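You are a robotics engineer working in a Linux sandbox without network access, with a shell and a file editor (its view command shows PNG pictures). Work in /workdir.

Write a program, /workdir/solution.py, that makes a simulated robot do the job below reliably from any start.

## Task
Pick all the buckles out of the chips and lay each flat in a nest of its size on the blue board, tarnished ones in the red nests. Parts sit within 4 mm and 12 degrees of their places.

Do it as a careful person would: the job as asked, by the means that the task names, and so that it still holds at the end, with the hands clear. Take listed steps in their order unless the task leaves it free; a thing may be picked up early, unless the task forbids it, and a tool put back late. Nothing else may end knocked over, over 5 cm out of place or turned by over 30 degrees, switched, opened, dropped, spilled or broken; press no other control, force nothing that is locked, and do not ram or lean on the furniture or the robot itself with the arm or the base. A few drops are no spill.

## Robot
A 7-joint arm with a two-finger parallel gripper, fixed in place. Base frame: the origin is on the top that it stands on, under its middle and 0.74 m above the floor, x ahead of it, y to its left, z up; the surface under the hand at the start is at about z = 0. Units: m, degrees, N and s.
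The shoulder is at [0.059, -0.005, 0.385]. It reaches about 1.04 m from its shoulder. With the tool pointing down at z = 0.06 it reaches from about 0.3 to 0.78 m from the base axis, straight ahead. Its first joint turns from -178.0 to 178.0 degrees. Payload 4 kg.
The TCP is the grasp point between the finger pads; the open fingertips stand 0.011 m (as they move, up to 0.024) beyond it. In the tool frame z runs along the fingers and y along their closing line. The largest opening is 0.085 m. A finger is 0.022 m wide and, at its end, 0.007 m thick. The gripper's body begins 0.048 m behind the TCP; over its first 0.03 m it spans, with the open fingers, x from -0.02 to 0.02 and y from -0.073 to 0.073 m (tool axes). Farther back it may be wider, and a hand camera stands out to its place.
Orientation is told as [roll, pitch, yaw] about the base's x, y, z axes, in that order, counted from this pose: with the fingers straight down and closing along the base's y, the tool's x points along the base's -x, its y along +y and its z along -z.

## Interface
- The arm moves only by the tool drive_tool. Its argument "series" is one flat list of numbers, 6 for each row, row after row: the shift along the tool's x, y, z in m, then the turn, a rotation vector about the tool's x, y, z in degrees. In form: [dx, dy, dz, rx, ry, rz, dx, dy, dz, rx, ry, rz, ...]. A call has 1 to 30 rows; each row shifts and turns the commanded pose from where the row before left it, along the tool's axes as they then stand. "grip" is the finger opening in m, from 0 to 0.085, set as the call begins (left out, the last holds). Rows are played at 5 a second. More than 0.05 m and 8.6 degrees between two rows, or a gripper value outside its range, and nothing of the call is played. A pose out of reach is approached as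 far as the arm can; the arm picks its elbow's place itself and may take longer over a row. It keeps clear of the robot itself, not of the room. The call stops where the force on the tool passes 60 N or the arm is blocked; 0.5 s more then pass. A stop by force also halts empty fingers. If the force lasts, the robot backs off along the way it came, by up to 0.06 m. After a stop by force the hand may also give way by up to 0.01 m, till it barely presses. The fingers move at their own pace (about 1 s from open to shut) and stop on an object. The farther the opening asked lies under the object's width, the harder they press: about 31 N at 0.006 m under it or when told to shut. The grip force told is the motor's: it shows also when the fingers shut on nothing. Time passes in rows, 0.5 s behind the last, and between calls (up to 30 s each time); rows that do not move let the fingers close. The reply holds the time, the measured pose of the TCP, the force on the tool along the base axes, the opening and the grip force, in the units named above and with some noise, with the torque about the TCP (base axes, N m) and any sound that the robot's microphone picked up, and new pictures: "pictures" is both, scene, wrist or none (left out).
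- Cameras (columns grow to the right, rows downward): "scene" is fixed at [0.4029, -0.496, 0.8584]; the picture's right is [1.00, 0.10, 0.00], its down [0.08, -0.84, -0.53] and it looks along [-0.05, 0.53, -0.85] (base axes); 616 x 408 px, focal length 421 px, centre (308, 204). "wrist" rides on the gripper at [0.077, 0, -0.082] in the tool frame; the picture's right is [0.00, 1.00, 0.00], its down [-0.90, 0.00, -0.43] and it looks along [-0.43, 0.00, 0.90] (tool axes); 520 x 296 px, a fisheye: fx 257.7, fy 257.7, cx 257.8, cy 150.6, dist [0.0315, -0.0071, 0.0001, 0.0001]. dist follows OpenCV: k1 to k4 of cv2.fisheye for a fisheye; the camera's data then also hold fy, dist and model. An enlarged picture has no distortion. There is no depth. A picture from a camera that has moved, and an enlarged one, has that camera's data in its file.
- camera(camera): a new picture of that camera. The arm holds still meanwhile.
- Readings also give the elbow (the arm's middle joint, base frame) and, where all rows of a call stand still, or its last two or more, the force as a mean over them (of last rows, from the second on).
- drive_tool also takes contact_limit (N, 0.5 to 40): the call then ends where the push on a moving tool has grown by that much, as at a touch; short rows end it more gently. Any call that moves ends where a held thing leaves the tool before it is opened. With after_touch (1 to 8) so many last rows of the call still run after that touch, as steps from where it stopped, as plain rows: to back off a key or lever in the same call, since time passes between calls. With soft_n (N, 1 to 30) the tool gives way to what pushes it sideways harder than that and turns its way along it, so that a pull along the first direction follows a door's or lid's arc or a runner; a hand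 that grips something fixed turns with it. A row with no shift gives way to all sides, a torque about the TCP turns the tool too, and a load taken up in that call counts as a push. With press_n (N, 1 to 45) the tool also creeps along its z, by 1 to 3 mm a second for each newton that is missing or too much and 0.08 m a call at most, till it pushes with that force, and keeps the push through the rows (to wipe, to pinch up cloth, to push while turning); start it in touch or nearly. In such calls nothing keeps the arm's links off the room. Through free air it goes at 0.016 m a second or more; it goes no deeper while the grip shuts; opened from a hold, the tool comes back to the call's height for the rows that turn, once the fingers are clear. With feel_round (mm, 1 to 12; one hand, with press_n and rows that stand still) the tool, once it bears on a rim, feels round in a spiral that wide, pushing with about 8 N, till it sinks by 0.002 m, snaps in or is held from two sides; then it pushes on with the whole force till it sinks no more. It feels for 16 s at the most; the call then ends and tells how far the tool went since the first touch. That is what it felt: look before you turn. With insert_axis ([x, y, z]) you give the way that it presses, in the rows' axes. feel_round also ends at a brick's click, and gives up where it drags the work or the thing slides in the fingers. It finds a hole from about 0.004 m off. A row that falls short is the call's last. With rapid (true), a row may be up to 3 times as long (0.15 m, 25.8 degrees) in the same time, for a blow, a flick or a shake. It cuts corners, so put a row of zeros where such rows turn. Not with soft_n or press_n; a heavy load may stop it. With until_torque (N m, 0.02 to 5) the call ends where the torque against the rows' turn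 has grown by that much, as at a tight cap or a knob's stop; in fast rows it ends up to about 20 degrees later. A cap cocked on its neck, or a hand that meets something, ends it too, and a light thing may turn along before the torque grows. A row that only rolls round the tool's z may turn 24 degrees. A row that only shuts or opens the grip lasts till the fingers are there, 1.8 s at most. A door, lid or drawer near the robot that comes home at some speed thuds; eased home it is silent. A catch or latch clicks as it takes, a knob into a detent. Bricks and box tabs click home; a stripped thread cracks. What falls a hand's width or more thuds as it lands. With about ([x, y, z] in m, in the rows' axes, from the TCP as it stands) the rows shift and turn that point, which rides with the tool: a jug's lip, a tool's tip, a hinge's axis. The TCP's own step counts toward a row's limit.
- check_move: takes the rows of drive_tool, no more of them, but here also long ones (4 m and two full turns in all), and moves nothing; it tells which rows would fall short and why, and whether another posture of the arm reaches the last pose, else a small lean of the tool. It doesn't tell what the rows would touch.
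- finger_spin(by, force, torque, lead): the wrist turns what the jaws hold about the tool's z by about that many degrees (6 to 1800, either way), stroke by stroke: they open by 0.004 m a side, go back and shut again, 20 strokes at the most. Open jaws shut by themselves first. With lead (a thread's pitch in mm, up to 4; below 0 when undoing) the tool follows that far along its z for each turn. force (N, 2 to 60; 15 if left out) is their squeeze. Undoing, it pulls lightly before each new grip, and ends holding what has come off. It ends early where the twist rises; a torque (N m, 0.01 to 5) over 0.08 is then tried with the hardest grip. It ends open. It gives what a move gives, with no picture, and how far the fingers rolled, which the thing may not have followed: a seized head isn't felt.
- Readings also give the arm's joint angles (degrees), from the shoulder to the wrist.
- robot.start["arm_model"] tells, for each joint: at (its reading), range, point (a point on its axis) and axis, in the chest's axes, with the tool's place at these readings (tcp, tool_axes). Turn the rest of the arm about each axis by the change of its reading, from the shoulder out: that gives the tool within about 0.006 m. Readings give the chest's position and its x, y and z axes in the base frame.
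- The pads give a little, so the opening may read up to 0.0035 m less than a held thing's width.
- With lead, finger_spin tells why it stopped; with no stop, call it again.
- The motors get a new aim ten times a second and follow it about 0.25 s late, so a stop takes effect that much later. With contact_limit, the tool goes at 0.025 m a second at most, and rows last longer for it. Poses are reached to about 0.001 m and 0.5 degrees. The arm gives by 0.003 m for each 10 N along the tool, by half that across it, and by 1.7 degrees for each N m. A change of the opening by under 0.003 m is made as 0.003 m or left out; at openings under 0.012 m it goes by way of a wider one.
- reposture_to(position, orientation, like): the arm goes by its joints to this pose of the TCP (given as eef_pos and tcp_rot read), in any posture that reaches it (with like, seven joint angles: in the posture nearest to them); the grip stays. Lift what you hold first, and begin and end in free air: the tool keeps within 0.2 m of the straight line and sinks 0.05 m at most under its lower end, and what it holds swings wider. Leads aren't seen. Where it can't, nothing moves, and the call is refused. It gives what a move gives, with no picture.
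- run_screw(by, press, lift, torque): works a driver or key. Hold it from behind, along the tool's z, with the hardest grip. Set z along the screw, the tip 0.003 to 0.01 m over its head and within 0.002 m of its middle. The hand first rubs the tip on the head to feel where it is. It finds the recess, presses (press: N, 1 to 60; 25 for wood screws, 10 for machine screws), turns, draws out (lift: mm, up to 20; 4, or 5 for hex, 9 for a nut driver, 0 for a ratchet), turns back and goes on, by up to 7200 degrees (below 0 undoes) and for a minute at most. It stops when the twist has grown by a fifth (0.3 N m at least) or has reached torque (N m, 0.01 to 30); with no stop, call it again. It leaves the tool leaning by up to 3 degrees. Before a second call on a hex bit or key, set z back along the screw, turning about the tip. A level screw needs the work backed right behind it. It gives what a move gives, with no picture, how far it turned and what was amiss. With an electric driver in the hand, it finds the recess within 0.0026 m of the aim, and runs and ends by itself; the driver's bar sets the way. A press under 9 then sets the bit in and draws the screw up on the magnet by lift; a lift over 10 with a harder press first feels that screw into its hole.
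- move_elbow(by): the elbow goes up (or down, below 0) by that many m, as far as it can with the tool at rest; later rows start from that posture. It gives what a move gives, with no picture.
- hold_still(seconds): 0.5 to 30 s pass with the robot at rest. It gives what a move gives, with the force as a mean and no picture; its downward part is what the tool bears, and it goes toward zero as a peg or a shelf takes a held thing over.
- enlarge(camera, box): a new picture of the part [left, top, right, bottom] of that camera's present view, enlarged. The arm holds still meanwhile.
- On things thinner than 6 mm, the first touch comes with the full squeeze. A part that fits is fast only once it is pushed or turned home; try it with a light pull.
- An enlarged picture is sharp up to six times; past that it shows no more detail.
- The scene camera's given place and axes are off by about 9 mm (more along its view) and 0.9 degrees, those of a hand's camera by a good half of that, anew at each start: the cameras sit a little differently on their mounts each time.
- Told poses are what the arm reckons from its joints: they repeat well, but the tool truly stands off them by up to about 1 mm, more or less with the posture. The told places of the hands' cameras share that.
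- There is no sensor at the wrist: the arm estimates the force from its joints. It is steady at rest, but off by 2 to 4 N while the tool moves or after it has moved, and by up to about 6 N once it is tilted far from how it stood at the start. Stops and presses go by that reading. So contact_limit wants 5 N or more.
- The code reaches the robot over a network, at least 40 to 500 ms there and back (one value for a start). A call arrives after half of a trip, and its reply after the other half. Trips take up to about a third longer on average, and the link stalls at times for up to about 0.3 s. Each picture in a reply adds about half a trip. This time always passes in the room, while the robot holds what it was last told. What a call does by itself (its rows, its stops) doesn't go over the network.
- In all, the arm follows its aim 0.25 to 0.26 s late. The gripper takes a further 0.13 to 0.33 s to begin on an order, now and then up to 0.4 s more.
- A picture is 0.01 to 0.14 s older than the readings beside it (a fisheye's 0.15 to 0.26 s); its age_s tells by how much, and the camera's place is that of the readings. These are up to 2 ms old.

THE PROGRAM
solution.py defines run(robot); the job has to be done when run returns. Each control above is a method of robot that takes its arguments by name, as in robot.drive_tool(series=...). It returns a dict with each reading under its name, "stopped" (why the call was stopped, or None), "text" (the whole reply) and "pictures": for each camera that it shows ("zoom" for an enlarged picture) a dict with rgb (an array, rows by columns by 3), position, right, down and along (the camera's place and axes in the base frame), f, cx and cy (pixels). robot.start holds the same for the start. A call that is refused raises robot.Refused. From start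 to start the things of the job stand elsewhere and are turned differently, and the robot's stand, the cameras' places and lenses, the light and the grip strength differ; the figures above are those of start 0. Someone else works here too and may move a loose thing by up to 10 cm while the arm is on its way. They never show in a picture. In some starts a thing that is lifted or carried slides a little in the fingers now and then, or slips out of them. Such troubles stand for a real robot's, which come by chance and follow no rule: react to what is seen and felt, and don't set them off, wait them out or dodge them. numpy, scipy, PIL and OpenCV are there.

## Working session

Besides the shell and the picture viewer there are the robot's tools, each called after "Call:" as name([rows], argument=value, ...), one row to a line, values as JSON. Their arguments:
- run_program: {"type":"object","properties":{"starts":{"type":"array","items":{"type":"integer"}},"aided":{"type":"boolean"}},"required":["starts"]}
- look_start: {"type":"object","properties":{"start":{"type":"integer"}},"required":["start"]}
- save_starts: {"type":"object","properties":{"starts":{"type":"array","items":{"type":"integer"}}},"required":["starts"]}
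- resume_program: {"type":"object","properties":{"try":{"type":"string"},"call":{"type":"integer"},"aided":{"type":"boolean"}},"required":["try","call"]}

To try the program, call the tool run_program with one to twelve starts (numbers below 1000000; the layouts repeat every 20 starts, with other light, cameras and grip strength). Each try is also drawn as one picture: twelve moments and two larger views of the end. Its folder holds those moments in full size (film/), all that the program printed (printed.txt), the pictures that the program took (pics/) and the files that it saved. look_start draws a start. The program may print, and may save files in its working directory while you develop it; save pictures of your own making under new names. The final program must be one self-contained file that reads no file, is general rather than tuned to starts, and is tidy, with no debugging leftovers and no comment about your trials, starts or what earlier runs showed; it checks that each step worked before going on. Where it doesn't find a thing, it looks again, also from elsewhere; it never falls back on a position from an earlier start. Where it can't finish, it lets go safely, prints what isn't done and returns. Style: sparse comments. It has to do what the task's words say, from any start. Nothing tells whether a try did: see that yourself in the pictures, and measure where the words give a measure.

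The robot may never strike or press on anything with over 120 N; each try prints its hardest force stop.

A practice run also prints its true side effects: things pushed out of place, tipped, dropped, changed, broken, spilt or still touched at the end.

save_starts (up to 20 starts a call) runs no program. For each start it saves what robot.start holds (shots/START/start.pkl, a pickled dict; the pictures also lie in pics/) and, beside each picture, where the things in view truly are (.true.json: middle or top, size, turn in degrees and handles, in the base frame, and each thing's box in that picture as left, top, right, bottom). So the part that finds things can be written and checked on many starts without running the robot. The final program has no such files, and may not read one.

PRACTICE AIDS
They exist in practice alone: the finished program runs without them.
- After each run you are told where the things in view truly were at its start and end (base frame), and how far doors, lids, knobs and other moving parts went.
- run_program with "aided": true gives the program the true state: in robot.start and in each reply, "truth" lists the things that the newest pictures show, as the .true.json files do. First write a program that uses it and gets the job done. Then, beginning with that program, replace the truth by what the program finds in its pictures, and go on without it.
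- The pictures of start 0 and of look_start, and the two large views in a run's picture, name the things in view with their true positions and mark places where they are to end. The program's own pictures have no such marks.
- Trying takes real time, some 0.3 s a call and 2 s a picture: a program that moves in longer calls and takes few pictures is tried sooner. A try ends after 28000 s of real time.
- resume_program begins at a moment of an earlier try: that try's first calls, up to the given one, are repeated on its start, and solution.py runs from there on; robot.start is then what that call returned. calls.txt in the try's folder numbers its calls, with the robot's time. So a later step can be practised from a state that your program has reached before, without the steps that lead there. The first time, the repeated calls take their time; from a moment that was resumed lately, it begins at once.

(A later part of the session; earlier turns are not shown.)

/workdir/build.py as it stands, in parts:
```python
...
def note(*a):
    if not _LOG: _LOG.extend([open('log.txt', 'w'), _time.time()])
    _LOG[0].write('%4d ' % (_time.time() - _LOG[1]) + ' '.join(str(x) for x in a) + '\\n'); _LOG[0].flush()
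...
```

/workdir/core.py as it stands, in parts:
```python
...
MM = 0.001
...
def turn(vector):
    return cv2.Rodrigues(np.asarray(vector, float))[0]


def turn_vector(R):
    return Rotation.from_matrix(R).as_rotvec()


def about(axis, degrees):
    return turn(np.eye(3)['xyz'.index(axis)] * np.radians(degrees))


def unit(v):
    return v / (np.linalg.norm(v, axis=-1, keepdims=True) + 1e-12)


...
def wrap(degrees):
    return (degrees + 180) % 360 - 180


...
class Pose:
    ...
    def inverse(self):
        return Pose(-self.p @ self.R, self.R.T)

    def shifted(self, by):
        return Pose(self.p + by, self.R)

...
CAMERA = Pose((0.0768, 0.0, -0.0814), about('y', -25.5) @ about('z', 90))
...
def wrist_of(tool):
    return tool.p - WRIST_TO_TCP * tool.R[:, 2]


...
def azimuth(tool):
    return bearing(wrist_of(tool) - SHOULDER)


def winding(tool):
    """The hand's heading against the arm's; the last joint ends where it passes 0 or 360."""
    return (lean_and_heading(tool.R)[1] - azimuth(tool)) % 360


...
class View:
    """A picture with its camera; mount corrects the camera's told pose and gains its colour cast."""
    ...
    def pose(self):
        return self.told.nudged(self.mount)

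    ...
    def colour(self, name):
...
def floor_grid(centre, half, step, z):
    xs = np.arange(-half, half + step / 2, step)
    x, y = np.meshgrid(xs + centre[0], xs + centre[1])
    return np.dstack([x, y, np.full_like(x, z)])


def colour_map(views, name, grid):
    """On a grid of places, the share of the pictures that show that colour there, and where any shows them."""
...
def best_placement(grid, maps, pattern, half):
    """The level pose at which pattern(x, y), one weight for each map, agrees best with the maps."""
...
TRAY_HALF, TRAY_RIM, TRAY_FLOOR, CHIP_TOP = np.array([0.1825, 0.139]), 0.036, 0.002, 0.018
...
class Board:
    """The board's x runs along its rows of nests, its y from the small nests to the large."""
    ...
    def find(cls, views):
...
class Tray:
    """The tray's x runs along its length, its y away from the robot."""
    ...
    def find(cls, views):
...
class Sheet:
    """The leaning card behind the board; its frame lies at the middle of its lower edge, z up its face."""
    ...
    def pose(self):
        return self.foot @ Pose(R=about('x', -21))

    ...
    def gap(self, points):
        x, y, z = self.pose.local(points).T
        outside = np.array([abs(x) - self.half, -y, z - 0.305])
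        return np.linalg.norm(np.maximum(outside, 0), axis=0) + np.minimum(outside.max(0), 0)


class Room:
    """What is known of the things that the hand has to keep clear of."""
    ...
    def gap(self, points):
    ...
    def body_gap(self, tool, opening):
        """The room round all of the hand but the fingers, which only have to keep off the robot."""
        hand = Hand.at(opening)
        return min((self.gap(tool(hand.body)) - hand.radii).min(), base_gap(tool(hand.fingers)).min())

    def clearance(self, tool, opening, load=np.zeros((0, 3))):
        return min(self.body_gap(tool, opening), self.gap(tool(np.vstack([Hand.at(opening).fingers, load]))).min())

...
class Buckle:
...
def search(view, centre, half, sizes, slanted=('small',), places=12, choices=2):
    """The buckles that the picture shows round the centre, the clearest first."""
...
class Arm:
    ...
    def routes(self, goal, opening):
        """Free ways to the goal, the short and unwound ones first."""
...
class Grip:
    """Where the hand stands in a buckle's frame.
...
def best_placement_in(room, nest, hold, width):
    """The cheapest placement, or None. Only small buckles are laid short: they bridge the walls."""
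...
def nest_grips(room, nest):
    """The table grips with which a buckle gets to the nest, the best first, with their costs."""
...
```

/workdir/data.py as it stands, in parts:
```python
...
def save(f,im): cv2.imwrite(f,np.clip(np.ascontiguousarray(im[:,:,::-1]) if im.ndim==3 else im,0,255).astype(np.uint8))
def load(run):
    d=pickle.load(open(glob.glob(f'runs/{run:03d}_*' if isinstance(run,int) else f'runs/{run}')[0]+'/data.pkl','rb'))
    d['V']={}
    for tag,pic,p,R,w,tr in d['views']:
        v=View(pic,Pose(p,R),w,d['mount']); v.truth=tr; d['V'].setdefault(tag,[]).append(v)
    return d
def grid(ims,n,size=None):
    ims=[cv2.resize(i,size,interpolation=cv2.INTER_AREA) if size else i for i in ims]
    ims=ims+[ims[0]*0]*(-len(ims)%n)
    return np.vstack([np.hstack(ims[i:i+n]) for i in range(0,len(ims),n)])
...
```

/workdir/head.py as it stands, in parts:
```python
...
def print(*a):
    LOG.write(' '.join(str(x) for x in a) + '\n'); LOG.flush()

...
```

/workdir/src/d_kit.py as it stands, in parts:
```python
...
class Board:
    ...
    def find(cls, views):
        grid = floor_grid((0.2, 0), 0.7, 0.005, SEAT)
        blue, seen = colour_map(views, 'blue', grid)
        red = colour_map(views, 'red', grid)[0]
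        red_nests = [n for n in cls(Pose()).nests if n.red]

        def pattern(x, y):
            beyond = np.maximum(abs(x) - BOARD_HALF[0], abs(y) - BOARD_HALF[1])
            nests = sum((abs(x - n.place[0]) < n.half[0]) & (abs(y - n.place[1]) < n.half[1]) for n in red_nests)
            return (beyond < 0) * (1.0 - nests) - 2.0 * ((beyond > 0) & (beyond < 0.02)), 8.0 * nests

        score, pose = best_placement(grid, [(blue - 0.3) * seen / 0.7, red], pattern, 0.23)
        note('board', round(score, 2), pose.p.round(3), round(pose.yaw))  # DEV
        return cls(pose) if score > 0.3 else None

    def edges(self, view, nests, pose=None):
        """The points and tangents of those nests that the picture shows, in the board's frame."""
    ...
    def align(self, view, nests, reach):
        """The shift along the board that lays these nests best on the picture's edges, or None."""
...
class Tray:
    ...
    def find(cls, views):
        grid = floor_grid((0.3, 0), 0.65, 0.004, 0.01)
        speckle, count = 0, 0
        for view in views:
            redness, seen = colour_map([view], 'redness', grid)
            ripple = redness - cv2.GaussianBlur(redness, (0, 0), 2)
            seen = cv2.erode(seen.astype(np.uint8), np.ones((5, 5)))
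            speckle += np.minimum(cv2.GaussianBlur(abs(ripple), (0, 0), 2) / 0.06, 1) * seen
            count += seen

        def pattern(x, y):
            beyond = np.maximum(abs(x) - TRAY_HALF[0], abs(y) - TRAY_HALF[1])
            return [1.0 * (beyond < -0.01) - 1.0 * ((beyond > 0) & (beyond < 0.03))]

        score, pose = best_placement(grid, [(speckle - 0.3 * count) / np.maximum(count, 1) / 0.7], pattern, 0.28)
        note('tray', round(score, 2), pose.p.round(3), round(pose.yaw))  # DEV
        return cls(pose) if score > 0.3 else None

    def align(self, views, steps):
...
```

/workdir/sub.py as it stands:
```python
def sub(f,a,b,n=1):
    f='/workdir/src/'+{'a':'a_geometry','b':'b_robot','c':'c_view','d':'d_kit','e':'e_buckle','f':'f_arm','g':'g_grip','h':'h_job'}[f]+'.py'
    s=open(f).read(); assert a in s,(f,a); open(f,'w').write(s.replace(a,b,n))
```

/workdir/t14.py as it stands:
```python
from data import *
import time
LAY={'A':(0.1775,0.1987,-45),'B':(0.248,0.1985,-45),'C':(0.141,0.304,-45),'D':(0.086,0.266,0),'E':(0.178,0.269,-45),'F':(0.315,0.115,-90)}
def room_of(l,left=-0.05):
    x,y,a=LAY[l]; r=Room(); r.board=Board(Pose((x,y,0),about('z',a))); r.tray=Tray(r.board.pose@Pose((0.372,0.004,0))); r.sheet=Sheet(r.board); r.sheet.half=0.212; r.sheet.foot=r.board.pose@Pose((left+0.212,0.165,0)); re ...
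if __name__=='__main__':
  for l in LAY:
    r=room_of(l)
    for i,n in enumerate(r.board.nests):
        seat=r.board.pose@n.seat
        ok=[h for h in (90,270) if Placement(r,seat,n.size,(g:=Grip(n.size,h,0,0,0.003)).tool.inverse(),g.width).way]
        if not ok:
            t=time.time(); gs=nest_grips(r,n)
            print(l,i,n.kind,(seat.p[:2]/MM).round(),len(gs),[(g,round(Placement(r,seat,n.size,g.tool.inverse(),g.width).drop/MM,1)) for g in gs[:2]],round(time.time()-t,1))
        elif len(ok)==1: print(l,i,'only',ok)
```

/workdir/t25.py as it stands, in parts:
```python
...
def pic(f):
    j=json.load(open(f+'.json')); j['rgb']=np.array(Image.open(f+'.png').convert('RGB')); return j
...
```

```bash
cd /workdir && grep -h 'board at\|sheet\|tray aligned\|calibrated' runs/014_start36/log.txt runs/014_start23/log.txt | cut -c1-150; cat > t26.py <<'E'
from t14 import *
import time
r=Room(); r.board=Board(Pose((0.0851,0.2655,0),about('z',-0.07))); r.tray=Tray(r.board.pose@Pose((0.372,0.004,0))); r.sheet=Sheet(r.board); r.sheet.half=0.212
import re
s=[l for l in open('runs/014_start36/log.txt') if ' sheet ' in l][0]
v=[float(x) for x in re.findall(r'-?\d+\.\d*',s)]
r.sheet.foot=r.board.pose@Pose(v[:3],about('z',v[3]))
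n=r.board.nests[0]
g=Grip('small',90,62,0.0041,0.002)
hold=g.tool.inverse()
for dz in (0,0.001,-0.001):
  for dx in (0,0.001,-0.001):
    h=hold.shifted((dx,0,dz))
    p=best_placement_in(r,n,h,0.0281)
    print(dx,dz,p and (p.short,p.drop,p.cost,[ (round(r.body_gap(t,0.034)/MM,1)) for t in p.way]))
p=best_placement_in(r,n,hold,0.0281)
class FR:
    start={'joint angles':[70,92,58,107,9,5,-115],'eef_pos':[0.601,0.0179,0.056],'tcp_rot':[-0.7,62,132.8],'width':0.0281}
a=Arm(FR,r); a.wound=102; a.held=Buckle('small',hold)
print([ (t.p.round(3)) for t in p.way], winding(p.way[0]), wrist_of(p.way[0]))
t=time.time(); print(len(list(itertools.islice(a.routes(p.way[0],0.0281),3))),time.time()-t)
print(r.clearance(p.way[0],0.0281))
E
python3 build.py core; python3 t26.py
```

```text
  30 calibrated [1.37 3.85 8.33] [-0.01  0.01 -0.28] miss [0.48, 0.2, 0.27, 0.31]
  31 calibrated [1.4  3.88 8.35] [ 0.    0.   -0.28] miss [0.47, 0.2, 0.27, 0.31]
  31 board at [0.0847 0.2654 0.    ] -0.12
  45 sheet [0.172 0.171 0.   ] 0.0
  45 tray aligned [0.4538 0.2704 0.    ] -0.2
  33 calibrated [-1.04  1.48 -6.5 ] [-0.17  0.11  0.  ] miss [0.07, 0.09, 0.11, 0.12]
  34 calibrated [-1.03  1.47 -6.5 ] [-0.17  0.11  0.  ] miss [0.07, 0.09, 0.11, 0.11]
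  34 board at [0.0854 0.2661 0.    ] 0.18
  49 sheet [0.173 0.166 0.   ] 0.3
  49 tray aligned [0.4567 0.2707 0.    ] -0.2
0 0 (0.029, 0.006600040134334336, 10.825013378111445, [10.2, 11.2, 7.0, 7.5])
0.001 0 (0.029, 0.00748298772719326, 11.119329242397754, [10.7, 11.7, 7.4, 7.9])
-0.001 0 (0.029, 0.006600000000000001, 10.825, [9.8, 10.5, 6.1, 6.6])
0 0.001 (0.029, 0.006600000000000001, 10.825, [11.1, 11.9, 7.5, 7.9])
0.001 0.001 (0.026000000000000002, 0.007013516164407373, 10.804711636533922, [8.6, 9.8, 5.8, 6.4])
-0.001 0.001 (0.029, 0.006600000000000001, 10.825, [10.6, 11.1, 6.6, 7.0])
0 -0.001 (0.029, 0.007069511697120222, 10.981503899040074, [9.3, 10.4, 6.3, 6.9])
0.001 -0.001 (0.029, 0.007952459289979152, 11.275819763326384, [9.8, 10.9, 6.7, 7.2])
-0.001 -0.001 (0.029, 0.006600000000000001, 11.131674545654555, [8.9, 9.8, 5.7, 6.3])
[array([-0.023,  0.256,  0.075]), array([-0.023,  0.256,  0.065]), array([-0.023,  0.221,  0.046]), array([-0.023,  0.221,  0.046])] 351.04141297390356 [-0.02287702  0.52993215  0.22074365]
0 2.755885362625122
0.009745526546889705
```

```bash
cd /workdir && python3 - <<'E'
import pickle,glob
d=pickle.load(open(sorted(glob.glob('shots/*/start.pkl'))[0],'rb'))
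print(d.keys()); 
for j in d['arm_model']['joints'] if isinstance(d['arm_model'],dict) and 'joints' in d['arm_model'] else [d['arm_model']]: print(j)
print({k:v for k,v in d['arm_model'].items() if k!='joints'} if isinstance(d['arm_model'],dict) else '')
for f in sorted(glob.glob('shots/*/start.pkl'))[:20]:
    d=pickle.load(open(f,'rb')); print(f.split('/')[1],d['eef_pos'],d['tcp_rot'],d['joint angles'],d['elbow'])
E
grep '   at ' runs/014_start20/log.txt | head -24 | cut -c1-115
```

```text
dict_keys(['stopped', 'text', 't', 'eef_pos', 'tcp_rot', 'force', 'torque', 'width', 'grip_force', 'joint angles', 'elbow', 'chest position', 'chest axes', 'pictures', 'arm_model'])
{'at': [-12.25, 39.51, -44.92, 89.87, 30.18, 63.34, 140.06], 'range': [[-175.0, 175.0], [-126.0, 126.0], [-175.0, 175.0], [2.0, 145.0], [-175.0, 175.0], [-117.0, 117.0], [-175.0, 175.0]], 'point': [[0.06, 0.0, -0.1283], [0.0589, -0.0053, 0.0], [0.1883, -0.0399, 0.1624], [0.3166, -0.0631, 0.3275], [0.457, 0.0616, 0.2369], [0.5295, 0.1225, 0.1893], [0.5293, 0.1227, 0.0219]], 'axis': [[0.0, 0.0, 1.0], [0.2122, 0.9772, 0.0], [-0.6217, 0.135, -0.7716], [-0.3822, 0.8075, 0.4492], [-0.6851, -0.5739, 0.4487], [-0.6421, 0.7666, 0.0], [0.0, 0.0, 1.0]], 'slides': [False, False, False, False, False, False, False], 'tcp': [0.5293, 0.1227, -0.1202], 'tool_axes': [[-1.0, -0.0001, 0.0], [-0.0001, 1.0, 0.0], [0.0, 0.0, -1.0]]}
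{'at': [-12.25, 39.51, -44.92, 89.87, 30.18, 63.34, 140.06], 'range': [[-175.0, 175.0], [-126.0, 126.0], [-175.0, 175.0], [2.0, 145.0], [-175.0, 175.0], [-117.0, 117.0], [-175.0, 175.0]], 'point': [[0.06, 0.0, -0.1283], [0.0589, -0.0053, 0.0], [0.1883, -0.0399, 0.1624], [0.3166, -0.0631, 0.3275], [0.457, 0.0616, 0.2369], [0.5295, 0.1225, 0.1893], [0.5293, 0.1227, 0.0219]], 'axis': [[0.0, 0.0, 1.0], [0.2122, 0.9772, 0.0], [-0.6217, 0.135, -0.7716], [-0.3822, 0.8075, 0.4492], [-0.6851, -0.5739, 0.4487], [-0.6421, 0.7666, 0.0], [0.0, 0.0, 1.0]], 'slides': [False, False, False, False, False, False, False], 'tcp': [0.5293, 0.1227, -0.1202], 'tool_axes': [[-1.0, -0.0001, 0.0], [-0.0001, 1.0, 0.0], [0.0, 0.0, -1.0]]}
0 [0.5292, 0.1229, 0.2644] [0.0, 0.0, 0.0] [-12.3, 39.5, -44.9, 89.9, 30.2, 63.3, 140.1] [0.3171, -0.0631, 0.7122]
1 [0.4769, -0.28, 0.3229] [0.0, 0.0, 0.0] [-19.9, 30.8, 22.9, 82.5, -12.3, 69.2, -135.8] [0.2618, -0.0802, 0.7449]
10 [0.5423, 0.0401, 0.3446] [0.0, -0.1, 0.0] [-25.9, 36.4, -53.5, 82.2, 29.5, 76.0, 150.8] [0.2781, -0.1142, 0.7259]
11 [0.5616, 0.1191, 0.2476] [0.1, -0.1, 0.0] [-15.4, 47.8, -53.5, 84.6, 40.0, 67.9, 135.7] [0.3551, -0.0901, 0.6711]
12 [0.4617, 0.1508, 0.2699] [0.0, 0.0, 0.1] [-6.0, 30.4, -38.9, 100.7, 22.3, 56.8, 138.6] [0.2679, -0.029, 0.7501]
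13 [0.5168, -0.1676, 0.344] [0.0, 0.0, 0.1] [5.1, 30.4, 41.2, 83.9, -20.3, 73.4, -142.0] [0.276, 0.0118, 0.7461]
14 [0.52, 0.1581, 0.3323] [0.0, 0.0, 0.0] [-8.8, 35.4, -47.3, 83.1, 26.4, 73.1, 139.1] [0.296, -0.044, 0.731]
15 [0.5163, 0.0359, 0.3175] [0.0, -0.2, 0.0] [-34.0, 41.6, -67.8, 90.4, 39.6, 75.1, 140.7] [0.283, -0.1609, 0.703]
16 [0.5274, -0.1304, 0.3176] [0.0, 0.0, 0.0] [13.9, 33.7, 48.8, 87.3, -26.2, 71.0, -141.4] [0.2919, 0.0501, 0.7322]
17 [0.521, 0.1783, 0.271] [0.0, 0.0, 0.1] [-2.3, 38.1, -39.0, 87.6, 25.7, 63.5, 137.7] [0.316, -0.0169, 0.7179]
18 [0.5125, 0.0955, 0.2904] [-0.1, 0.0, 0.0] [-21.6, 38.8, -55.8, 92.0, 34.1, 67.7, 138.2] [0.2981, -0.1029, 0.716]
19 [0.4085, 0.1359, 0.2771] [0.1, -0.1, 0.0] [-10.4, 23.6, -42.0, 110.1, 19.5, 53.4, 138.9] [0.2211, -0.036, 0.772]
2 [0.5257, -0.1391, 0.2762] [0.0, -0.1, 0.1] [9.5, 35.1, 42.4, 91.1, -25.7, 63.8, -140.7] [0.303, 0.0339, 0.7259]
3 [0.2349, 0.4553, 0.3376] [0.1, 0.0, 0.1] [64.5, 27.7, -6.8, 83.2, 3.4, 69.2, 108.4] [0.1489, 0.1729, 0.7578]
4 [0.5412, -0.0497, 0.3407] [0.0, 0.0, 0.0] [23.2, 31.8, 47.9, 85.1, -24.0, 73.8, -152.9] [0.2699, 0.0821, 0.7399]
5 [0.5665, -0.1046, 0.2835] [0.0, 0.0, 0.0] [14.1, 39.3, 45.5, 83.6, -28.9, 69.3, -144.8] [0.3239, 0.059, 0.7071]
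6 [0.5431, -0.0274, 0.2521] [0.0, -0.1, 0.0] [-39.1, 51.0, -67.3, 90.9, 49.0, 72.0, 143.1] [0.305, -0.211, 0.6539]
7 [0.3133, 0.3365, 0.3508] [0.0, 0.0, -0.1] [49.1, 18.5, -5.0, 94.7, 1.7, 66.9, 125.4] [0.1511, 0.0971, 0.7839]
8 [0.4957, -0.2245, 0.3382] [0.0, -0.1, 0.1] [-7.2, 29.5, 32.4, 83.7, -16.3, 71.5, -138.4] [0.268, -0.0331, 0.749]
9 [0.4751, -0.2644, 0.3191] [0.0, 0.0, 0.0] [-17.8, 29.7, 23.5, 85.1, -12.3, 67.7, -136.7] [0.259, -0.0699, 0.7491]
   0     at [0.4931 0.0269 0.3404] [0.1, -0.2, -0.1] h 356 q [-39  39 -73  92  38  77 140] F [-0.6, -0.2, -0.7] w 0
   3     at [ 0.4424 -0.0548  0.3195] [-0.3, -0.2, -128.1] h 240 q [-39  21 -41 103  16  62  44] F [0.8, -0.3, 1.9]
   8     at [ 0.4426 -0.0533  0.3202] [-0.1, 0.5, 172.0] h 180 q [-29  18 -26 104   9  60  -9] F [-0.8, 0.3, 2.1] w
  11     at [ 0.4421 -0.0541  0.3201] [0.2, -0.1, 121.8] h 130 q [-22  17 -17 104   6  60 -56] F [0.2, 0.2, 1.2] w 
  16     at [0.2216 0.1732 0.166 ] [0.1, 0.7, 102.1] h 54 q [  39   22  -11  142   15   17 -141] F [0.9, -1.2, 2.3]
  20     at [0.1698 0.2415 0.1574] [0.0, 15.4, 176.8] h 93 q [  72   27  -14  142   64   24 -150] F [0.6, -0.2, 1.3
  26     at [0.2412 0.2958 0.1579] [0.2, 15.5, 42.4] h 347 q [ 13  71 -80 108  59  80 108] F [-0.6, -2.3, 2.8] w 0.
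  27     at [0.2412 0.2959 0.1579] [0.1, 15.5, 42.3] h 347 q [ 14  71 -80 108  59  80 108] F [-1.1, -2.1, 3.2] w 0.
  29     at [0.2784 0.1759 0.1664] [0.1, 0.4, -48.1] h 273 q [ -8  45 -68 134  64  47  25] F [-0.7, 0.5, 0.8] w 0.0
  37     at [0.2156 0.2376 0.3338] [0.1, -14.5, 44.8] h 344 q [ -11   44 -118  129   53   76   98] F [0.5, -0.6, 0.
  43     at [0.3267 0.1272 0.3336] [-10.6, 10.1, 178.9] h 161 q [ -82   13 -110  127   11   44  -34] F [-0.8, 0.0, 
  46     at [0.3925 0.0609 0.3334] [-0.1, -14.5, 44.9] h 44 q [-110  -14  -95  120  -32   55 -104] F [-0.8, -0.6, -
  50     at [0.5063 0.0474 0.2582] [0.1, 15.4, 133.8] h 118 q [-132  -32 -129  107  -19   42  -36] F [-0.8, -0.6, 1
  56     at [ 0.4249 -0.0302  0.2578] [0.1, 15.4, 133.8] h 128 q [-135  -22 -124  124  -15   32  -28] F [0.5, 0.4, 
  60     at [ 0.3447 -0.1067  0.2582] [0.0, 15.3, 133.4] h 145 q [-141  -11 -116  135   -9   26  -16] F [-0.6, 0.1,
  66     at [ 0.2794 -0.0024  0.2572] [-0.4, 15.6, 103.7] h 82 q [-90 -29 -82 138 -22  42 -53] F [1.2, -2.0, 0.8] w
  73     at [0.3371 0.0626 0.258 ] [0.1, 15.6, 133.4] h 104 q [-90 -29 -93 132 -26  39 -33] F [-0.6, -0.8, 1.8] w 0
  78     at [0.4183 0.1398 0.2577] [-0.1, 15.5, 133.8] h 100 q [-100  -39 -105  115  -33   49  -37] F [-2.0, -0.2, 
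  84     at [ 0.5561 -0.0396  0.064 ] [0.2, 15.4, 133.7] h 131 q [-156  -56 -142  107  -58   22    4] F [0.3, -0.7,
  87     at [ 0.5799 -0.0752  0.0899] [0.1, -19.4, 178.8] h 186 q [-172  -69 -138   63  -34   79   29] F [0.1, 0.1,
  90     at [ 0.5989 -0.0761  0.0756] [-0.1, 14.8, 179.0] h 188 q [-170  -55 -144  102  -72   32   71] F [-0.7, -0.
  92     at [ 0.5991 -0.0751  0.0523] [0.3, 15.2, 178.8] h 188 q [-168  -59 -143  102  -79   32   76] F [-1.7, 0.5,
  94     at [ 0.6006 -0.075   0.0403] [0.3, 15.2, 178.8] h 188 q [-165  -63 -137  102  -85   38   78] F [0.2, -0.7,
  97     at [ 0.6006 -0.075   0.0404] [0.3, 15.2, 178.7] h 188 q [-165  -63 -137  102  -85   38   78] F [0.2, -0.5,
```

```bash
cd /workdir && cat t25.py | head -30; ls runs/014_start20/pics | head -14; grep -h ' tray\| board ' runs/014_start20/log.txt runs/014_start29/log.txt | grep -v 'view\|off' | cut -c1-100
```

```text
from data import *
import json
from PIL import Image
def pic(f):
    j=json.load(open(f+'.json')); j['rgb']=np.array(Image.open(f+'.png').convert('RGB')); return j
if __name__=='__main__':
  print(open('runs/011_start24/pics/429_zoom.json').read()[:500])
  for n in (429,432,496,499,552,555,601,667,670,688,691,694,702,705,723):
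    v=View(pic(f'runs/011_start24/pics/{n}_zoom'))
    d=v.pose.R[:,2]; c=v.pose.p+d*(0.002-v.pose.p[2])/d[2]
    b=search(v,c,0.035,['small'],places=2)[:1]
    print(n,b,[(p.p/MM).round() for p in stray_chips(v,c,0.06,b)])
000_scene.json
000_scene.png
000_wrist.json
000_wrist.png
005_wrist.json
005_wrist.png
008_wrist.json
008_wrist.png
011_wrist.json
011_wrist.png
015_zoom.json
015_zoom.png
019_zoom.json
019_zoom.png
   0 tray 0.77 [ 0.454 -0.038  0.   ] 144
  12 tray 0.78 [ 0.406 -0.006  0.   ] 45
  13 board 0.83 [0.185 0.205 0.   ] -48
  33 board at [0.1771 0.1993 0.    ] -45.15
  47 tray aligned [ 0.4173 -0.0217  0.    ] -136.4
   0 tray 0.85 [ 0.438 -0.07   0.   ] 135
  16 tray 0.79 [ 0.446 -0.074  0.   ] 138
  17 board 0.83 [0.185 0.2   0.   ] -48
  39 board at [0.1768 0.1979 0.    ] -45.15
  55 tray aligned [ 0.4416 -0.0594  0.    ] -45.2
```

```bash
cd /workdir && grep SETBACK runs/014_start29/log.txt | cut -c6-70 | sort | uniq -c | sort -rn | head -8; grep '   at ' runs/014_start29/log.txt | sed -n '8,14p' | cut -c1-100; cat > t27.py <<'E'
from t25 import *
import sys
ims=[]
for run in ('014_start20','014_start29'):
    fs=sorted(glob.glob(f'runs/{run}/pics/*_wrist.png'))[1:4]
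    for views in ([View(pic(f[:-4])) for f in fs],[View(pic(f'runs/{run}/pics/000_scene'))]):
        for v in views:
            if v.dist is not None: v.tool=v.told@CAMERA.inverse()
        grid_=floor_grid((0.3, 0), 0.65, 0.004, 0.01)
        speckle, count = 0, 0
        for view in views:
            redness, seen = colour_map([view], 'redness', grid_)
            ripple = redness - cv2.GaussianBlur(redness, (0, 0), 2)
            seen = cv2.erode(seen.astype(np.uint8), np.ones((5, 5)))
            speckle += np.minimum(cv2.GaussianBlur(abs(ripple), (0, 0), 2) / 0.06, 1) * seen
            count += seen
        m=(speckle - 0.3 * count) / np.maximum(count, 1) / 0.7
        ims.append(np.dstack([(m*170+80)]*3)[::-1])
        t=Tray.find(views)
save('v/a.png',grid(ims,4))
E
python3 t27.py
```

```text
     63 SETBACK the fingers missed
     57 SETBACK no place to look from
     53 SETBACK no place to lay it down
     11 SETBACK no grip in reach
      1 SETBACK the buckle has moved
      1 SETBACK stopped in row 5: the held thing left the tool; the comma
  30     at [0.2365 0.2878 0.1573] [-4.4, 13.4, 26.3] h 331 q [ 13  70 -81 111  60  79  90] F [-1.1,
  32     at [0.2406 0.2899 0.1577] [-0.1, 15.7, 41.7] h 347 q [ 12  73 -83 109  60  82 106] F [0.0, 
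  35     at [0.279  0.1715 0.166 ] [0.1, 0.5, -47.8] h 275 q [-11  50 -74 134  67  53  22] F [0.3, 1
  43     at [0.2155 0.2368 0.3341] [0.0, -14.4, 44.7] h 344 q [  -9   46 -119  129   54   80   94] F
  50     at [0.3255 0.126  0.3343] [-10.2, 10.2, 178.8] h 161 q [ -79   16 -110  127   16   45  -40]
  53     at [0.391  0.059  0.3338] [-0.1, -14.8, 44.8] h 44 q [-109  -14  -93  120  -33   56 -102] F
  59     at [0.3709 0.0289 0.2583] [-0.1, 15.1, -135.3] h 231 q [-151  -11 -133  132  -36   38   90]
tray 0.78 [ 0.406 -0.006  0.   ] 45
tray 0.77 [ 0.454 -0.038  0.   ] 144
tray 0.79 [ 0.446 -0.074  0.   ] 138
tray 0.85 [ 0.438 -0.07   0.   ] 135
```

View /workdir/v/a.png

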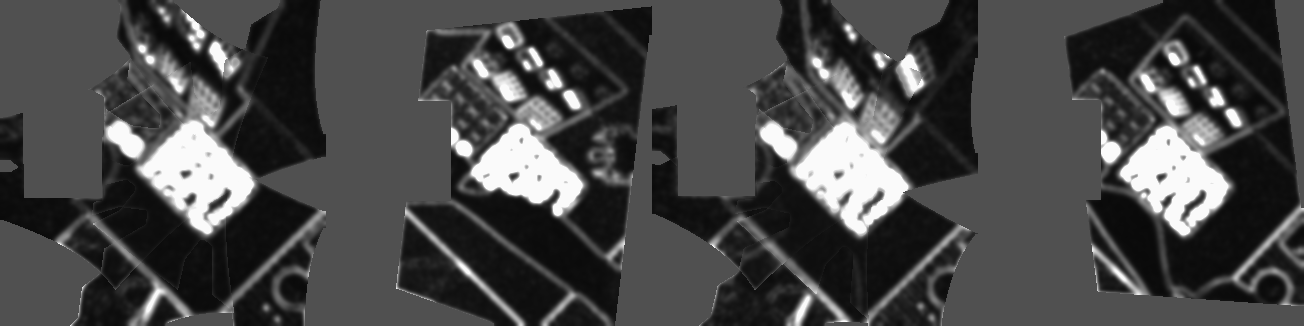

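```bash
cd /workdir && cat > t27.py <<'E'
from t25 import *
import sys
ims=[]
def scores(grid_,m,pattern,half):
    step=0.004; cells=int(half/step); patch=floor_grid((0,0),cells*step,step,0)
    stack=cv2.copyMakeBorder(m.astype(np.float32),*[cells]*4,cv2.BORDER_CONSTANT); out=[]
    for yaw in range(0,180,3):
        local=patch@about('z',yaw); t=pattern(local[...,0],local[...,1]).astype(np.float32)
        _,s,_,(c,r)=cv2.minMaxLoc(cv2.matchTemplate(stack,t,cv2.TM_CCORR)); out.append((s/np.maximum(t,0).sum(),yaw,grid_[r,c,:2].round(3)))
    b=max(out,key=lambda o:o[0]); o=max((o for o in out if abs(wrap(2*(o[1]-b[1])))>60),key=lambda o:o[0])
    return round(b[0],2),b[1],b[2],round(o[0],2)
def pattern(x, y):
    beyond = np.maximum(abs(x) - TRAY_HALF[0], abs(y) - TRAY_HALF[1])
    return 1.0 * (beyond < -0.01) - 2.0 * ((beyond > 0.005) & (beyond < 0.035))
for run in sorted(glob.glob('runs/009*')+glob.glob('runs/014*')):
    fs=sorted(glob.glob(f'{run}/pics/*_wrist.png'))[1:4]
    views=[View(pic(f[:-4])) for f in fs]
    for v in views: v.tool=v.told@CAMERA.inverse()
    grid_=floor_grid((0.3, 0), 0.65, 0.004, 0.01)
    chips,seen=colour_map(views,'chip',grid_)
    m=(np.minimum(cv2.GaussianBlur(cv2.morphologyEx(chips,cv2.MORPH_CLOSE,np.ones((7,7))),(0,0),1)/0.2,1)-0.3)*seen/0.7
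    ims.append(np.dstack([(m*170+80)]*3)[::-1])
    print(run[5:],scores(grid_,m,pattern,0.28))
save('v/a.png',grid(ims,6,(220,220)))
E
python3 t27.py
```

```text
009_start24 (1.08, 135, array([0.442, 0.01 ]), 0.83)
009_start26 (1.13, 0, array([0.454, 0.278]), 0.81)
009_start28 (1.01, 135, array([ 0.514, -0.062]), 0.74)
009_start30 (1.04, 135, array([ 0.514, -0.062]), 0.77)
009_start33 (1.21, 135, array([0.41 , 0.054]), 0.87)
009_start35 (1.17, 90, array([ 0.326, -0.25 ]), 0.9)
009_start37 (1.11, 135, array([ 0.438, -0.062]), 0.83)
009_start38 (1.2, 135, array([ 0.514, -0.046]), 0.89)
014_start20 (1.08, 135, array([ 0.442, -0.054]), 0.82)
014_start23 (1.15, 0, array([0.458, 0.274]), 0.83)
014_start29 (1.11, 135, array([ 0.446, -0.058]), 0.8)
014_start36 (1.05, 0, array([0.458, 0.278]), 0.78)
```

View /workdir/v/a.png

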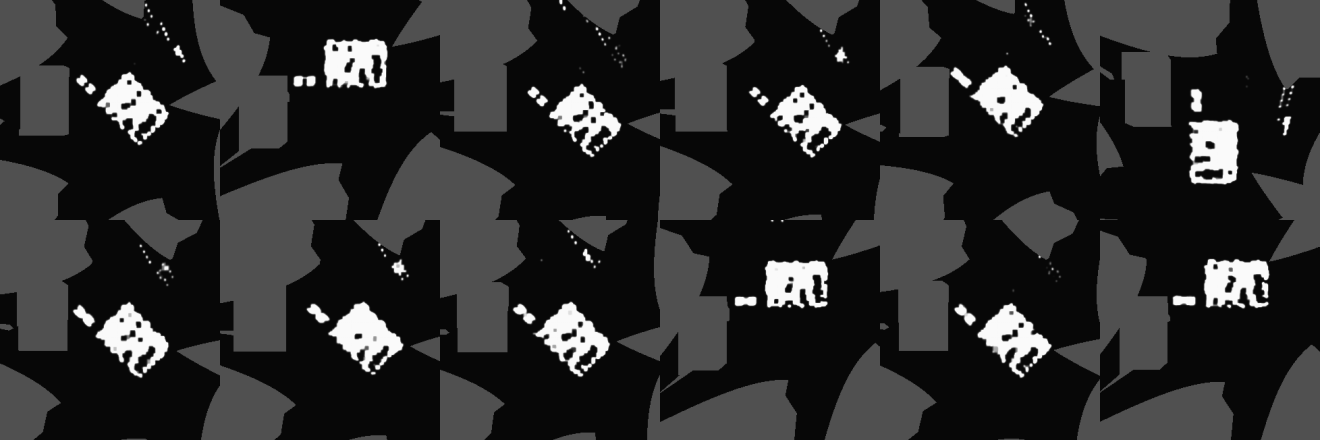

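```bash
cd /workdir && cp -r src src_014 && python3 - <<'E'
from sub import sub
s=open('src/d_kit.py').read()
a=s.index("        speckle, count = 0, 0\n"); b=s.index("        note('tray', round")
s=s[:a]+'''        chips, seen = colour_map(views, 'chip', grid)
        heap = np.minimum(cv2.GaussianBlur(cv2.morphologyEx(chips, cv2.MORPH_CLOSE, np.ones((7, 7))), (0, 0), 1) / 0.2, 1)

        def pattern(x, y):
            beyond = np.maximum(abs(x) - TRAY_HALF[0], abs(y) - TRAY_HALF[1])
            return [1.0 * (beyond < -0.01) - 2.0 * ((beyond > 0.005) & (beyond < 0.035))]

        score, pose = best_placement(grid, [(heap - 0.3) * seen / 0.7], pattern, 0.28)
'''+s[b:]
s=s.replace("        return cls(pose) if score > 0.3 else None\n\n    def align(self, views, steps)","        return cls(pose) if score > 0.5 else None\n\n    def align(self, views, steps)")
open('src/d_kit.py','w').write(s)
E
python3 build.py core; cat > t28.py <<'E'
from t25 import *
for f in sorted(glob.glob('shots/*/start.pkl'),key=lambda f:int(f.split('/')[1])):
    d=pickle.load(open(f,'rb')); print(f.split('/')[1],end=' '); Tray.find([View(d['pictures']['scene'])])
for run in sorted(glob.glob('runs/009*')+glob.glob('runs/014*')):
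    print(run[5:],end=' '); Tray.find([View(pic(run+'/pics/000_scene'))])
E
python3 t28.py | paste - - | cut -c1-120
```

```text
0 tray 1.05 [ 0.434 -0.034  0.   ] 135	1 tray 1.07 [ 0.514 -0.066  0.   ] 135
2 tray 0.88 [0.418 0.05  0.   ] 135	3 tray 0.92 [0.454 0.29  0.   ] 0
4 tray 1.05 [ 0.458 -0.002  0.   ] 135	5 tray 0.99 [0.47  0.018 0.   ] 135
6 tray 1.02 [0.454 0.25  0.   ] 0	7 tray 0.92 [0.438 0.018 0.   ] 135
8 tray 1.07 [ 0.53  -0.034  0.   ] 135	9 tray 1.16 [ 0.438 -0.018  0.   ] 135
10 tray 1.05 [ 0.51  -0.078  0.   ] 135	11 tray 1.18 [ 0.534 -0.062  0.   ] 135
12 tray 0.43 [ 0.514 -0.09   0.   ] 135	13 tray 0.97 [0.414 0.046 0.   ] 135
14 tray 1.11 [0.446 0.006 0.   ] 135	15 tray 1.1 [ 0.326 -0.234  0.   ] 90
16 tray 0.93 [0.438 0.286 0.   ] 0	17 tray 0.86 [ 0.462 -0.042  0.   ] 135
18 tray 0.99 [ 0.514 -0.054  0.   ] 135	19 tray 0.9 [ 0.498 -0.074  0.   ] 132
009_start24 tray 0.98 [0.414 0.026 0.   ] 135	009_start26 tray 1.09 [0.458 0.254 0.   ] 0
009_start28 tray 0.96 [ 0.518 -0.058  0.   ] 135	009_start30 tray 1.08 [ 0.502 -0.05   0.   ] 135
009_start33 tray 1.13 [0.406 0.054 0.   ] 135	009_start35 tray 0.83 [ 0.346 -0.238  0.   ] 90
009_start37 tray 1.01 [ 0.454 -0.07   0.   ] 132	009_start38 tray 0.76 [ 0.53  -0.054  0.   ] 135
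014_start20 tray 0.92 [ 0.462 -0.058  0.   ] 138	014_start23 tray 1.12 [0.47  0.282 0.   ] 0
014_start29 tray 1.03 [ 0.438 -0.07   0.   ] 135	014_start36 tray 0.95 [0.454 0.274 0.   ] 0
```

```bash
cd /workdir && sed -i 's/return cls(pose) if score > 0.5 else None/return cls(pose) if score > 0.3 else None/' src/d_kit.py && python3 - <<'E'
from t25 import *
d=pickle.load(open('shots/12/start.pkl','rb')); v=View(d['pictures']['scene']); w=View(d['pictures']['wrist'])
a=np.hstack([v.rgb,np.dstack([v.colour('pink'),v.colour('teal'),v.colour('blue')])*255])
save('v/a.png',cv2.resize(a,None,fx=0.8,fy=0.8))
E
```

```text
(no output)
```

View /workdir/v/a.png

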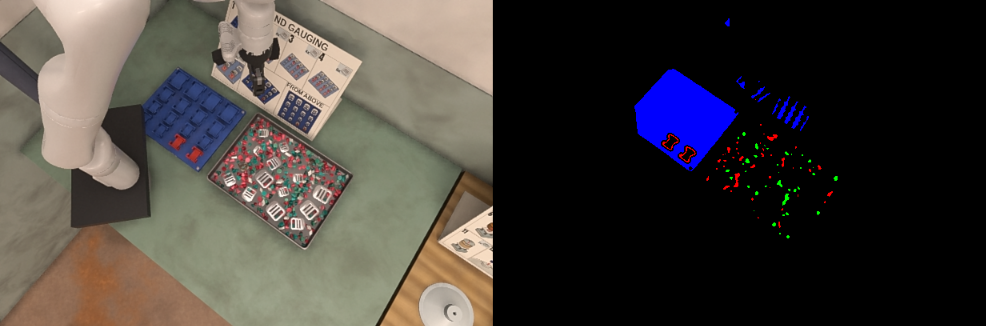

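```bash
cd /workdir && python3 - <<'E'
from sub import sub
sub('d',"""        chips, seen = colour_map(views, 'chip', grid)
""","""        chips, seen = colour_map(views, 'chip', grid)
        chips += colour_map(views, 'red', grid)[0]
""")
E
python3 build.py core; python3 t28.py | awk '{print $3}' | tr '\n' ' '; cat > kin.py <<'E'
from t14 import *
import pickle
M=pickle.load(open('shots/0/start.pkl','rb'))['arm_model']
def fk(q):
    T=Pose(); pts=[]
    for a,p,ax,qq in zip(M['at'],M['point'],M['axis'],q):
        p=np.array(p)+(0,0,0.3848); pts.append(T(p)); R=turn(unit(np.array(ax))*np.radians(qq-a)); T=T@Pose(p-R@p,R)
    return T@Pose(np.array(M['tcp'])+(0,0,0.3848),np.array(M['tool_axes']).T),np.array(pts)
def ik(tool,q3,q0=None):
    az=azimuth(tool)
    def f(x):
        T,_=fk(np.r_[x[:2],q3,x[2:]]); return np.r_[(T.p-tool.p)*3,turn_vector(T.R@tool.R.T)]
    x0=q0 if q0 is not None else np.array([az,50,100,0,60,winding(tool)-180])
    r=least_squares(f,x0); return r.x,r.cost
if __name__=='__main__':
  for l,idx in (('D',(0,1,2,4,5)),('A',(0,1,2,5)),('E',(1,))):
    r=room_of(l,-0.04)
    for i in idx:
        n=r.board.nests[i]; gs=nest_grips(r,n); g=gs[0][1]; p=best_placement_in(r,n,g.tool.inverse(),g.width); t=p.way[-1]
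        print('   ',l,i,'winding',round(winding(t)),'short',p.short)
        for sgn in (-1,1):
            x=None; out=[]
            for q3 in (0,15,30,45):
                x,c=ik(t,sgn*q3,x); q=np.r_[x[:2],sgn*q3,x[2:]]; P=fk(q)[1]
                fa=np.linspace(P[3],P[5],12)
                out.append(f'q3 {sgn*q3} q6 {q[5]:.0f} q7 {wrap(q[6]):.0f} g {(r.sheet.gap(fa).min()-0.048)/MM:.0f}')
            print('       ',' | '.join(out))
E
python3 kin.py
```

```text
1.05 1.09 0.91 0.92 1.05 1.0 1.02 0.92 1.07 1.16 1.06 1.19 0.86 0.98 1.11 1.11 0.94 0.86 0.99 0.9 0.99 1.09 0.98 1.08 1.15 0.83 1.02 0.89 0.92 1.12 1.04 0.98 grips for small [-108.  -94.] [(14.0, <grip h 90 lean 62 along 4.1 sink 2.0 bite 2.5 span 5.0>)]
    D 0 winding 351 short 0.029
        q3 0 q6 79 q7 177 g 21 | q3 -15 q6 79 q7 165 g 17 | q3 -30 q6 81 q7 152 g 9 | q3 -45 q6 86 q7 139 g 1
        q3 0 q6 79 q7 177 g 21 | q3 15 q6 82 q7 -171 g 21 | q3 30 q6 88 q7 -159 g 21 | q3 45 q6 96 q7 -149 g 21
grips for small [-36. -94.] [(15.6, <grip h 90 lean 44 along 6.2 sink 2.0 bite 2.3 span 4.5>)]
    D 1 winding 359 short 0.04
        q3 0 q6 57 q7 180 g 39 | q3 -15 q6 58 q7 165 g 39 | q3 -30 q6 63 q7 151 g 39 | q3 -45 q6 70 q7 138 g 39
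        q3 0 q6 57 q7 180 g 39 | q3 15 q6 58 q7 -166 g 39 | q3 30 q6 63 q7 -152 g 39 | q3 45 q6 71 q7 -139 g 39
grips for tarnished [ 36. -94.] [(6.1, <grip h 0 lean 35 along 4.1 sink 2.0 bite 1.3 span 1.7>)]
    D 2 winding 325 short 0.0
        q3 0 q6 28 q7 -169 g 303 | q3 -15 q6 21 q7 164 g 303 | q3 -30 q6 21 q7 123 g 303 | q3 -45 q6 31 q7 93 g 303
        q3 0 q6 28 q7 -169 g 303 | q3 15 q6 38 q7 -154 g 303 | q3 30 q6 50 q7 -144 g 292 | q3 45 q6 65 q7 -138 g 252
grips for small [-108.  -42.] [(1.9, <grip h 90 lean 50 along -2.1 sink 2.0 bite 2.5 span 5.0>)]
    D 4 winding 350 short 0.0
        q3 0 q6 66 q7 177 g 36 | q3 -15 q6 66 q7 164 g 36 | q3 -30 q6 68 q7 150 g 36 | q3 -45 q6 74 q7 137 g 32
        q3 0 q6 66 q7 177 g 36 | q3 15 q6 69 q7 -170 g 36 | q3 30 q6 75 q7 -158 g 36 | q3 45 q6 84 q7 -147 g 36
grips for small [-36. -42.] [(2.0, <grip h 90 lean 40 along 2.1 sink 2.0 bite 2.4 span 5.0>)]
    D 5 winding 359 short 0.0
        q3 0 q6 52 q7 180 g 52 | q3 -15 q6 53 q7 164 g 52 | q3 -30 q6 58 q7 149 g 52 | q3 -45 q6 67 q7 136 g 51
        q3 0 q6 52 q7 180 g 52 | q3 15 q6 54 q7 -165 g 52 | q3 30 q6 59 q7 -151 g 52 | q3 45 q6 67 q7 -138 g 52
grips for small [-108.  -94.] [(14.4, <grip h 141 lean 39 along 0.0 sink 2.0 bite 1.3 span 1.1>)]
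    A 0 winding 2 short 0.026000000000000002
        q3 0 q6 51 q7 -179 g 255 | q3 -15 q6 53 q7 165 g 255 | q3 -30 q6 58 q7 151 g 231 | q3 -45 q6 67 q7 138 g 189
        q3 0 q6 51 q7 -179 g 255 | q3 15 q6 52 q7 -164 g 255 | q3 30 q6 57 q7 -149 g 255 | q3 45 q6 65 q7 -136 g 255
grips for small [-36. -94.] [(16.6, <grip h 39 lean 63 along 0.0 sink 2.0 bite 1.1 span 1.1>)]
    A 1 winding 330 short 0.029
        q3 0 q6 57 q7 -176 g 62 | q3 -15 q6 51 q7 167 g 62 | q3 -30 q6 49 q7 145 g 62 | q3 -45 q6 54 q7 123 g 62
        q3 0 q6 57 q7 -176 g 62 | q3 15 q6 66 q7 -162 g 62 | q3 30 q6 79 q7 -151 g 62 | q3 45 q6 94 q7 -141 g 62
grips for tarnished [ 36. -94.] [(5.9, <grip h 39 lean 43 along 0.0 sink 2.0 bite 1.4 span 1.7>)]
    A 2 winding 338 short 0.0
        q3 0 q6 32 q7 -172 g 164 | q3 -15 q6 28 q7 161 g 164 | q3 -30 q6 31 q7 130 g 164 | q3 -45 q6 42 q7 107 g 164
        q3 0 q6 32 q7 -172 g 164 | q3 15 q6 41 q7 -153 g 164 | q3 30 q6 52 q7 -140 g 161 | q3 45 q6 67 q7 -130 g 144
grips for small [-36. -42.] [(5.9, <grip h 39 lean 51 along 0.0 sink 2.0 bite 1.5 span 1.7>)]
    A 5 winding 326 short 0.0
        q3 0 q6 47 q7 -176 g 85 | q3 -15 q6 40 q7 166 g 85 | q3 -30 q6 38 q7 141 g 85 | q3 -45 q6 43 q7 116 g 84
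        q3 0 q6 47 q7 -176 g 85 | q3 15 q6 56 q7 -162 g 85 | q3 30 q6 69 q7 -152 g 85 | q3 45 q6 83 q7 -144 g 85
grips for small [-36. -94.] [(5.9, <grip h 141 lean 43 along 0.0 sink 2.0 bite 1.4 span 1.7>)]
    E 1 winding 6 short 0.0
        q3 0 q6 56 q7 -178 g 221 | q3 -15 q6 59 q7 168 g 221 | q3 -30 q6 65 q7 154 g 210 | q3 -45 q6 74 q7 142 g 179
        q3 0 q6 56 q7 -178 g 221 | q3 15 q6 57 q7 -164 g 221 | q3 30 q6 60 q7 -149 g 221 | q3 45 q6 68 q7 -136 g 221
```

```bash
cd /workdir && awk '$1+0>=760 && $1+0<=800' runs/014_start36/log.txt | grep '   at ' | cut -c1-105; cat > t29.py <<'E'
from kin import *
import re,sys
for run in sys.argv[1:]:
    L=open(f'runs/{run}/log.txt').read().splitlines()
    num=lambda s:[float(x) for x in re.findall(r'-?\d+\.?\d*',s)]
    b=num([l for l in L if 'board at' in l][0])[1:]; s=num([l for l in L if ' sheet ' in l][0])[1:]
    r=Room(); r.board=Board(Pose(b[:3],about('z',b[3]))); r.sheet=Sheet(r.board); r.sheet.half=0.212; r.sheet.foot=r.board.pose@Pose(s[:3],about('z',s[3]))
    out=[]
    for l in L:
        m=re.search(r'^ *(\d+)     at .* q \[(.*?)\]',l)
        if m:
            q=num(m[2]); P=fk(q)[1]; pts=np.vstack([np.linspace(P[1],P[3],12),np.linspace(P[3],P[5],12)])
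            out.append((round((r.sheet.gap(pts).min()-0.048)/MM),round(P[3][2],2),int(m[1]),[int(x) for x in q]))
    print(run,*sorted(out)[:3],'lowest elbow',min(out,key=lambda o:o[1]),'min q2',min(o[3][1] for o in out),sep='\n   ')
E
python3 t29.py 014_start36 014_start23
```

```text
 765     at [0.2855 0.2917 0.1298] [0.0, 0.2, 67.5] h 375 q [ 33  39 -27 120  36  29 160] F [-0.6, 1.0, 1
 769     at [-0.021   0.2633  0.0878] [2.7, 48.9, 91.1] h 352 q [ 73  73 -43  92  25  78 144] F [2.7, 0.4
 772     at [-0.0211  0.236   0.0541] [2.7, 48.8, 91.6] h 352 q [ 74  76 -41  96  28  71 142] F [0.3, 0.3
 775     at [-0.0235  0.2342  0.0511] [0.0, 49.4, 90.0] h 350 q [ 75  76 -40  96  28  72 141] F [2.7, 0.3
 776     at [-0.0235  0.2343  0.0512] [0.0, 49.4, 90.0] h 350 q [ 75  76 -40  96  28  72 141] F [2.6, 0.8
 777     at [-0.0225  0.2337  0.0502] [0.0, 49.4, 90.0] h 350 q [ 75  76 -40  96  28  72 141] F [2.2, 0.9
 779     at [-0.0233  0.2342  0.0512] [0.0, 49.4, 90.0] h 350 q [ 75  76 -40  96  28  72 141] F [1.9, 0.6
 782     at [-0.0228  0.234   0.0443] [-0.3, 49.3, 90.0] h 350 q [ 75  77 -40  96  29  72 140] F [0.9, -0
 783     at [-0.0228  0.234   0.0443] [-0.3, 49.3, 90.0] h 350 q [ 75  77 -40  96  29  72 140] F [0.9, -1
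 786     at [-0.0236  0.2651  0.0864] [-0.3, 49.2, 90.1] h 351 q [ 75  74 -43  91  26  79 142] F [1.3, -0
 794     at [0.2654 0.2886 0.1619] [-1.8, -15.6, -129.9] h 177 q [ 65  38  19 108 -17  52  14] F [-0.9, -
 799     at [-0.0028  0.2377  0.1685] [0.2, -14.8, -144.9] h 125 q [ 89  26  -1 135 -24  30 -33] F [1.8, 
014_start36
   (21, 0.44, 1111, [98, 82, 52, 94, 5, 26, -108])
   (21, 0.44, 1114, [98, 82, 52, 94, 5, 26, -108])
   (24, 0.51, 769, [73, 73, -43, 92, 25, 78, 144])
   lowest elbow
   (497, 0.23, 1821, [-91, 112, -74, 106, 54, 56, 80])
   min q2
   10
014_start23
   (16, 0.43, 900, [68, 85, -60, 89, 39, 89, 129])
   (20, 0.43, 884, [69, 85, -60, 89, 39, 90, 128])
   (23, 0.4, 886, [68, 88, -58, 92, 42, 86, 127])
   lowest elbow
   (496, 0.17, 2220, [-48, 121, -118, 117, 108, 107, -175])
   min q2
   12
```

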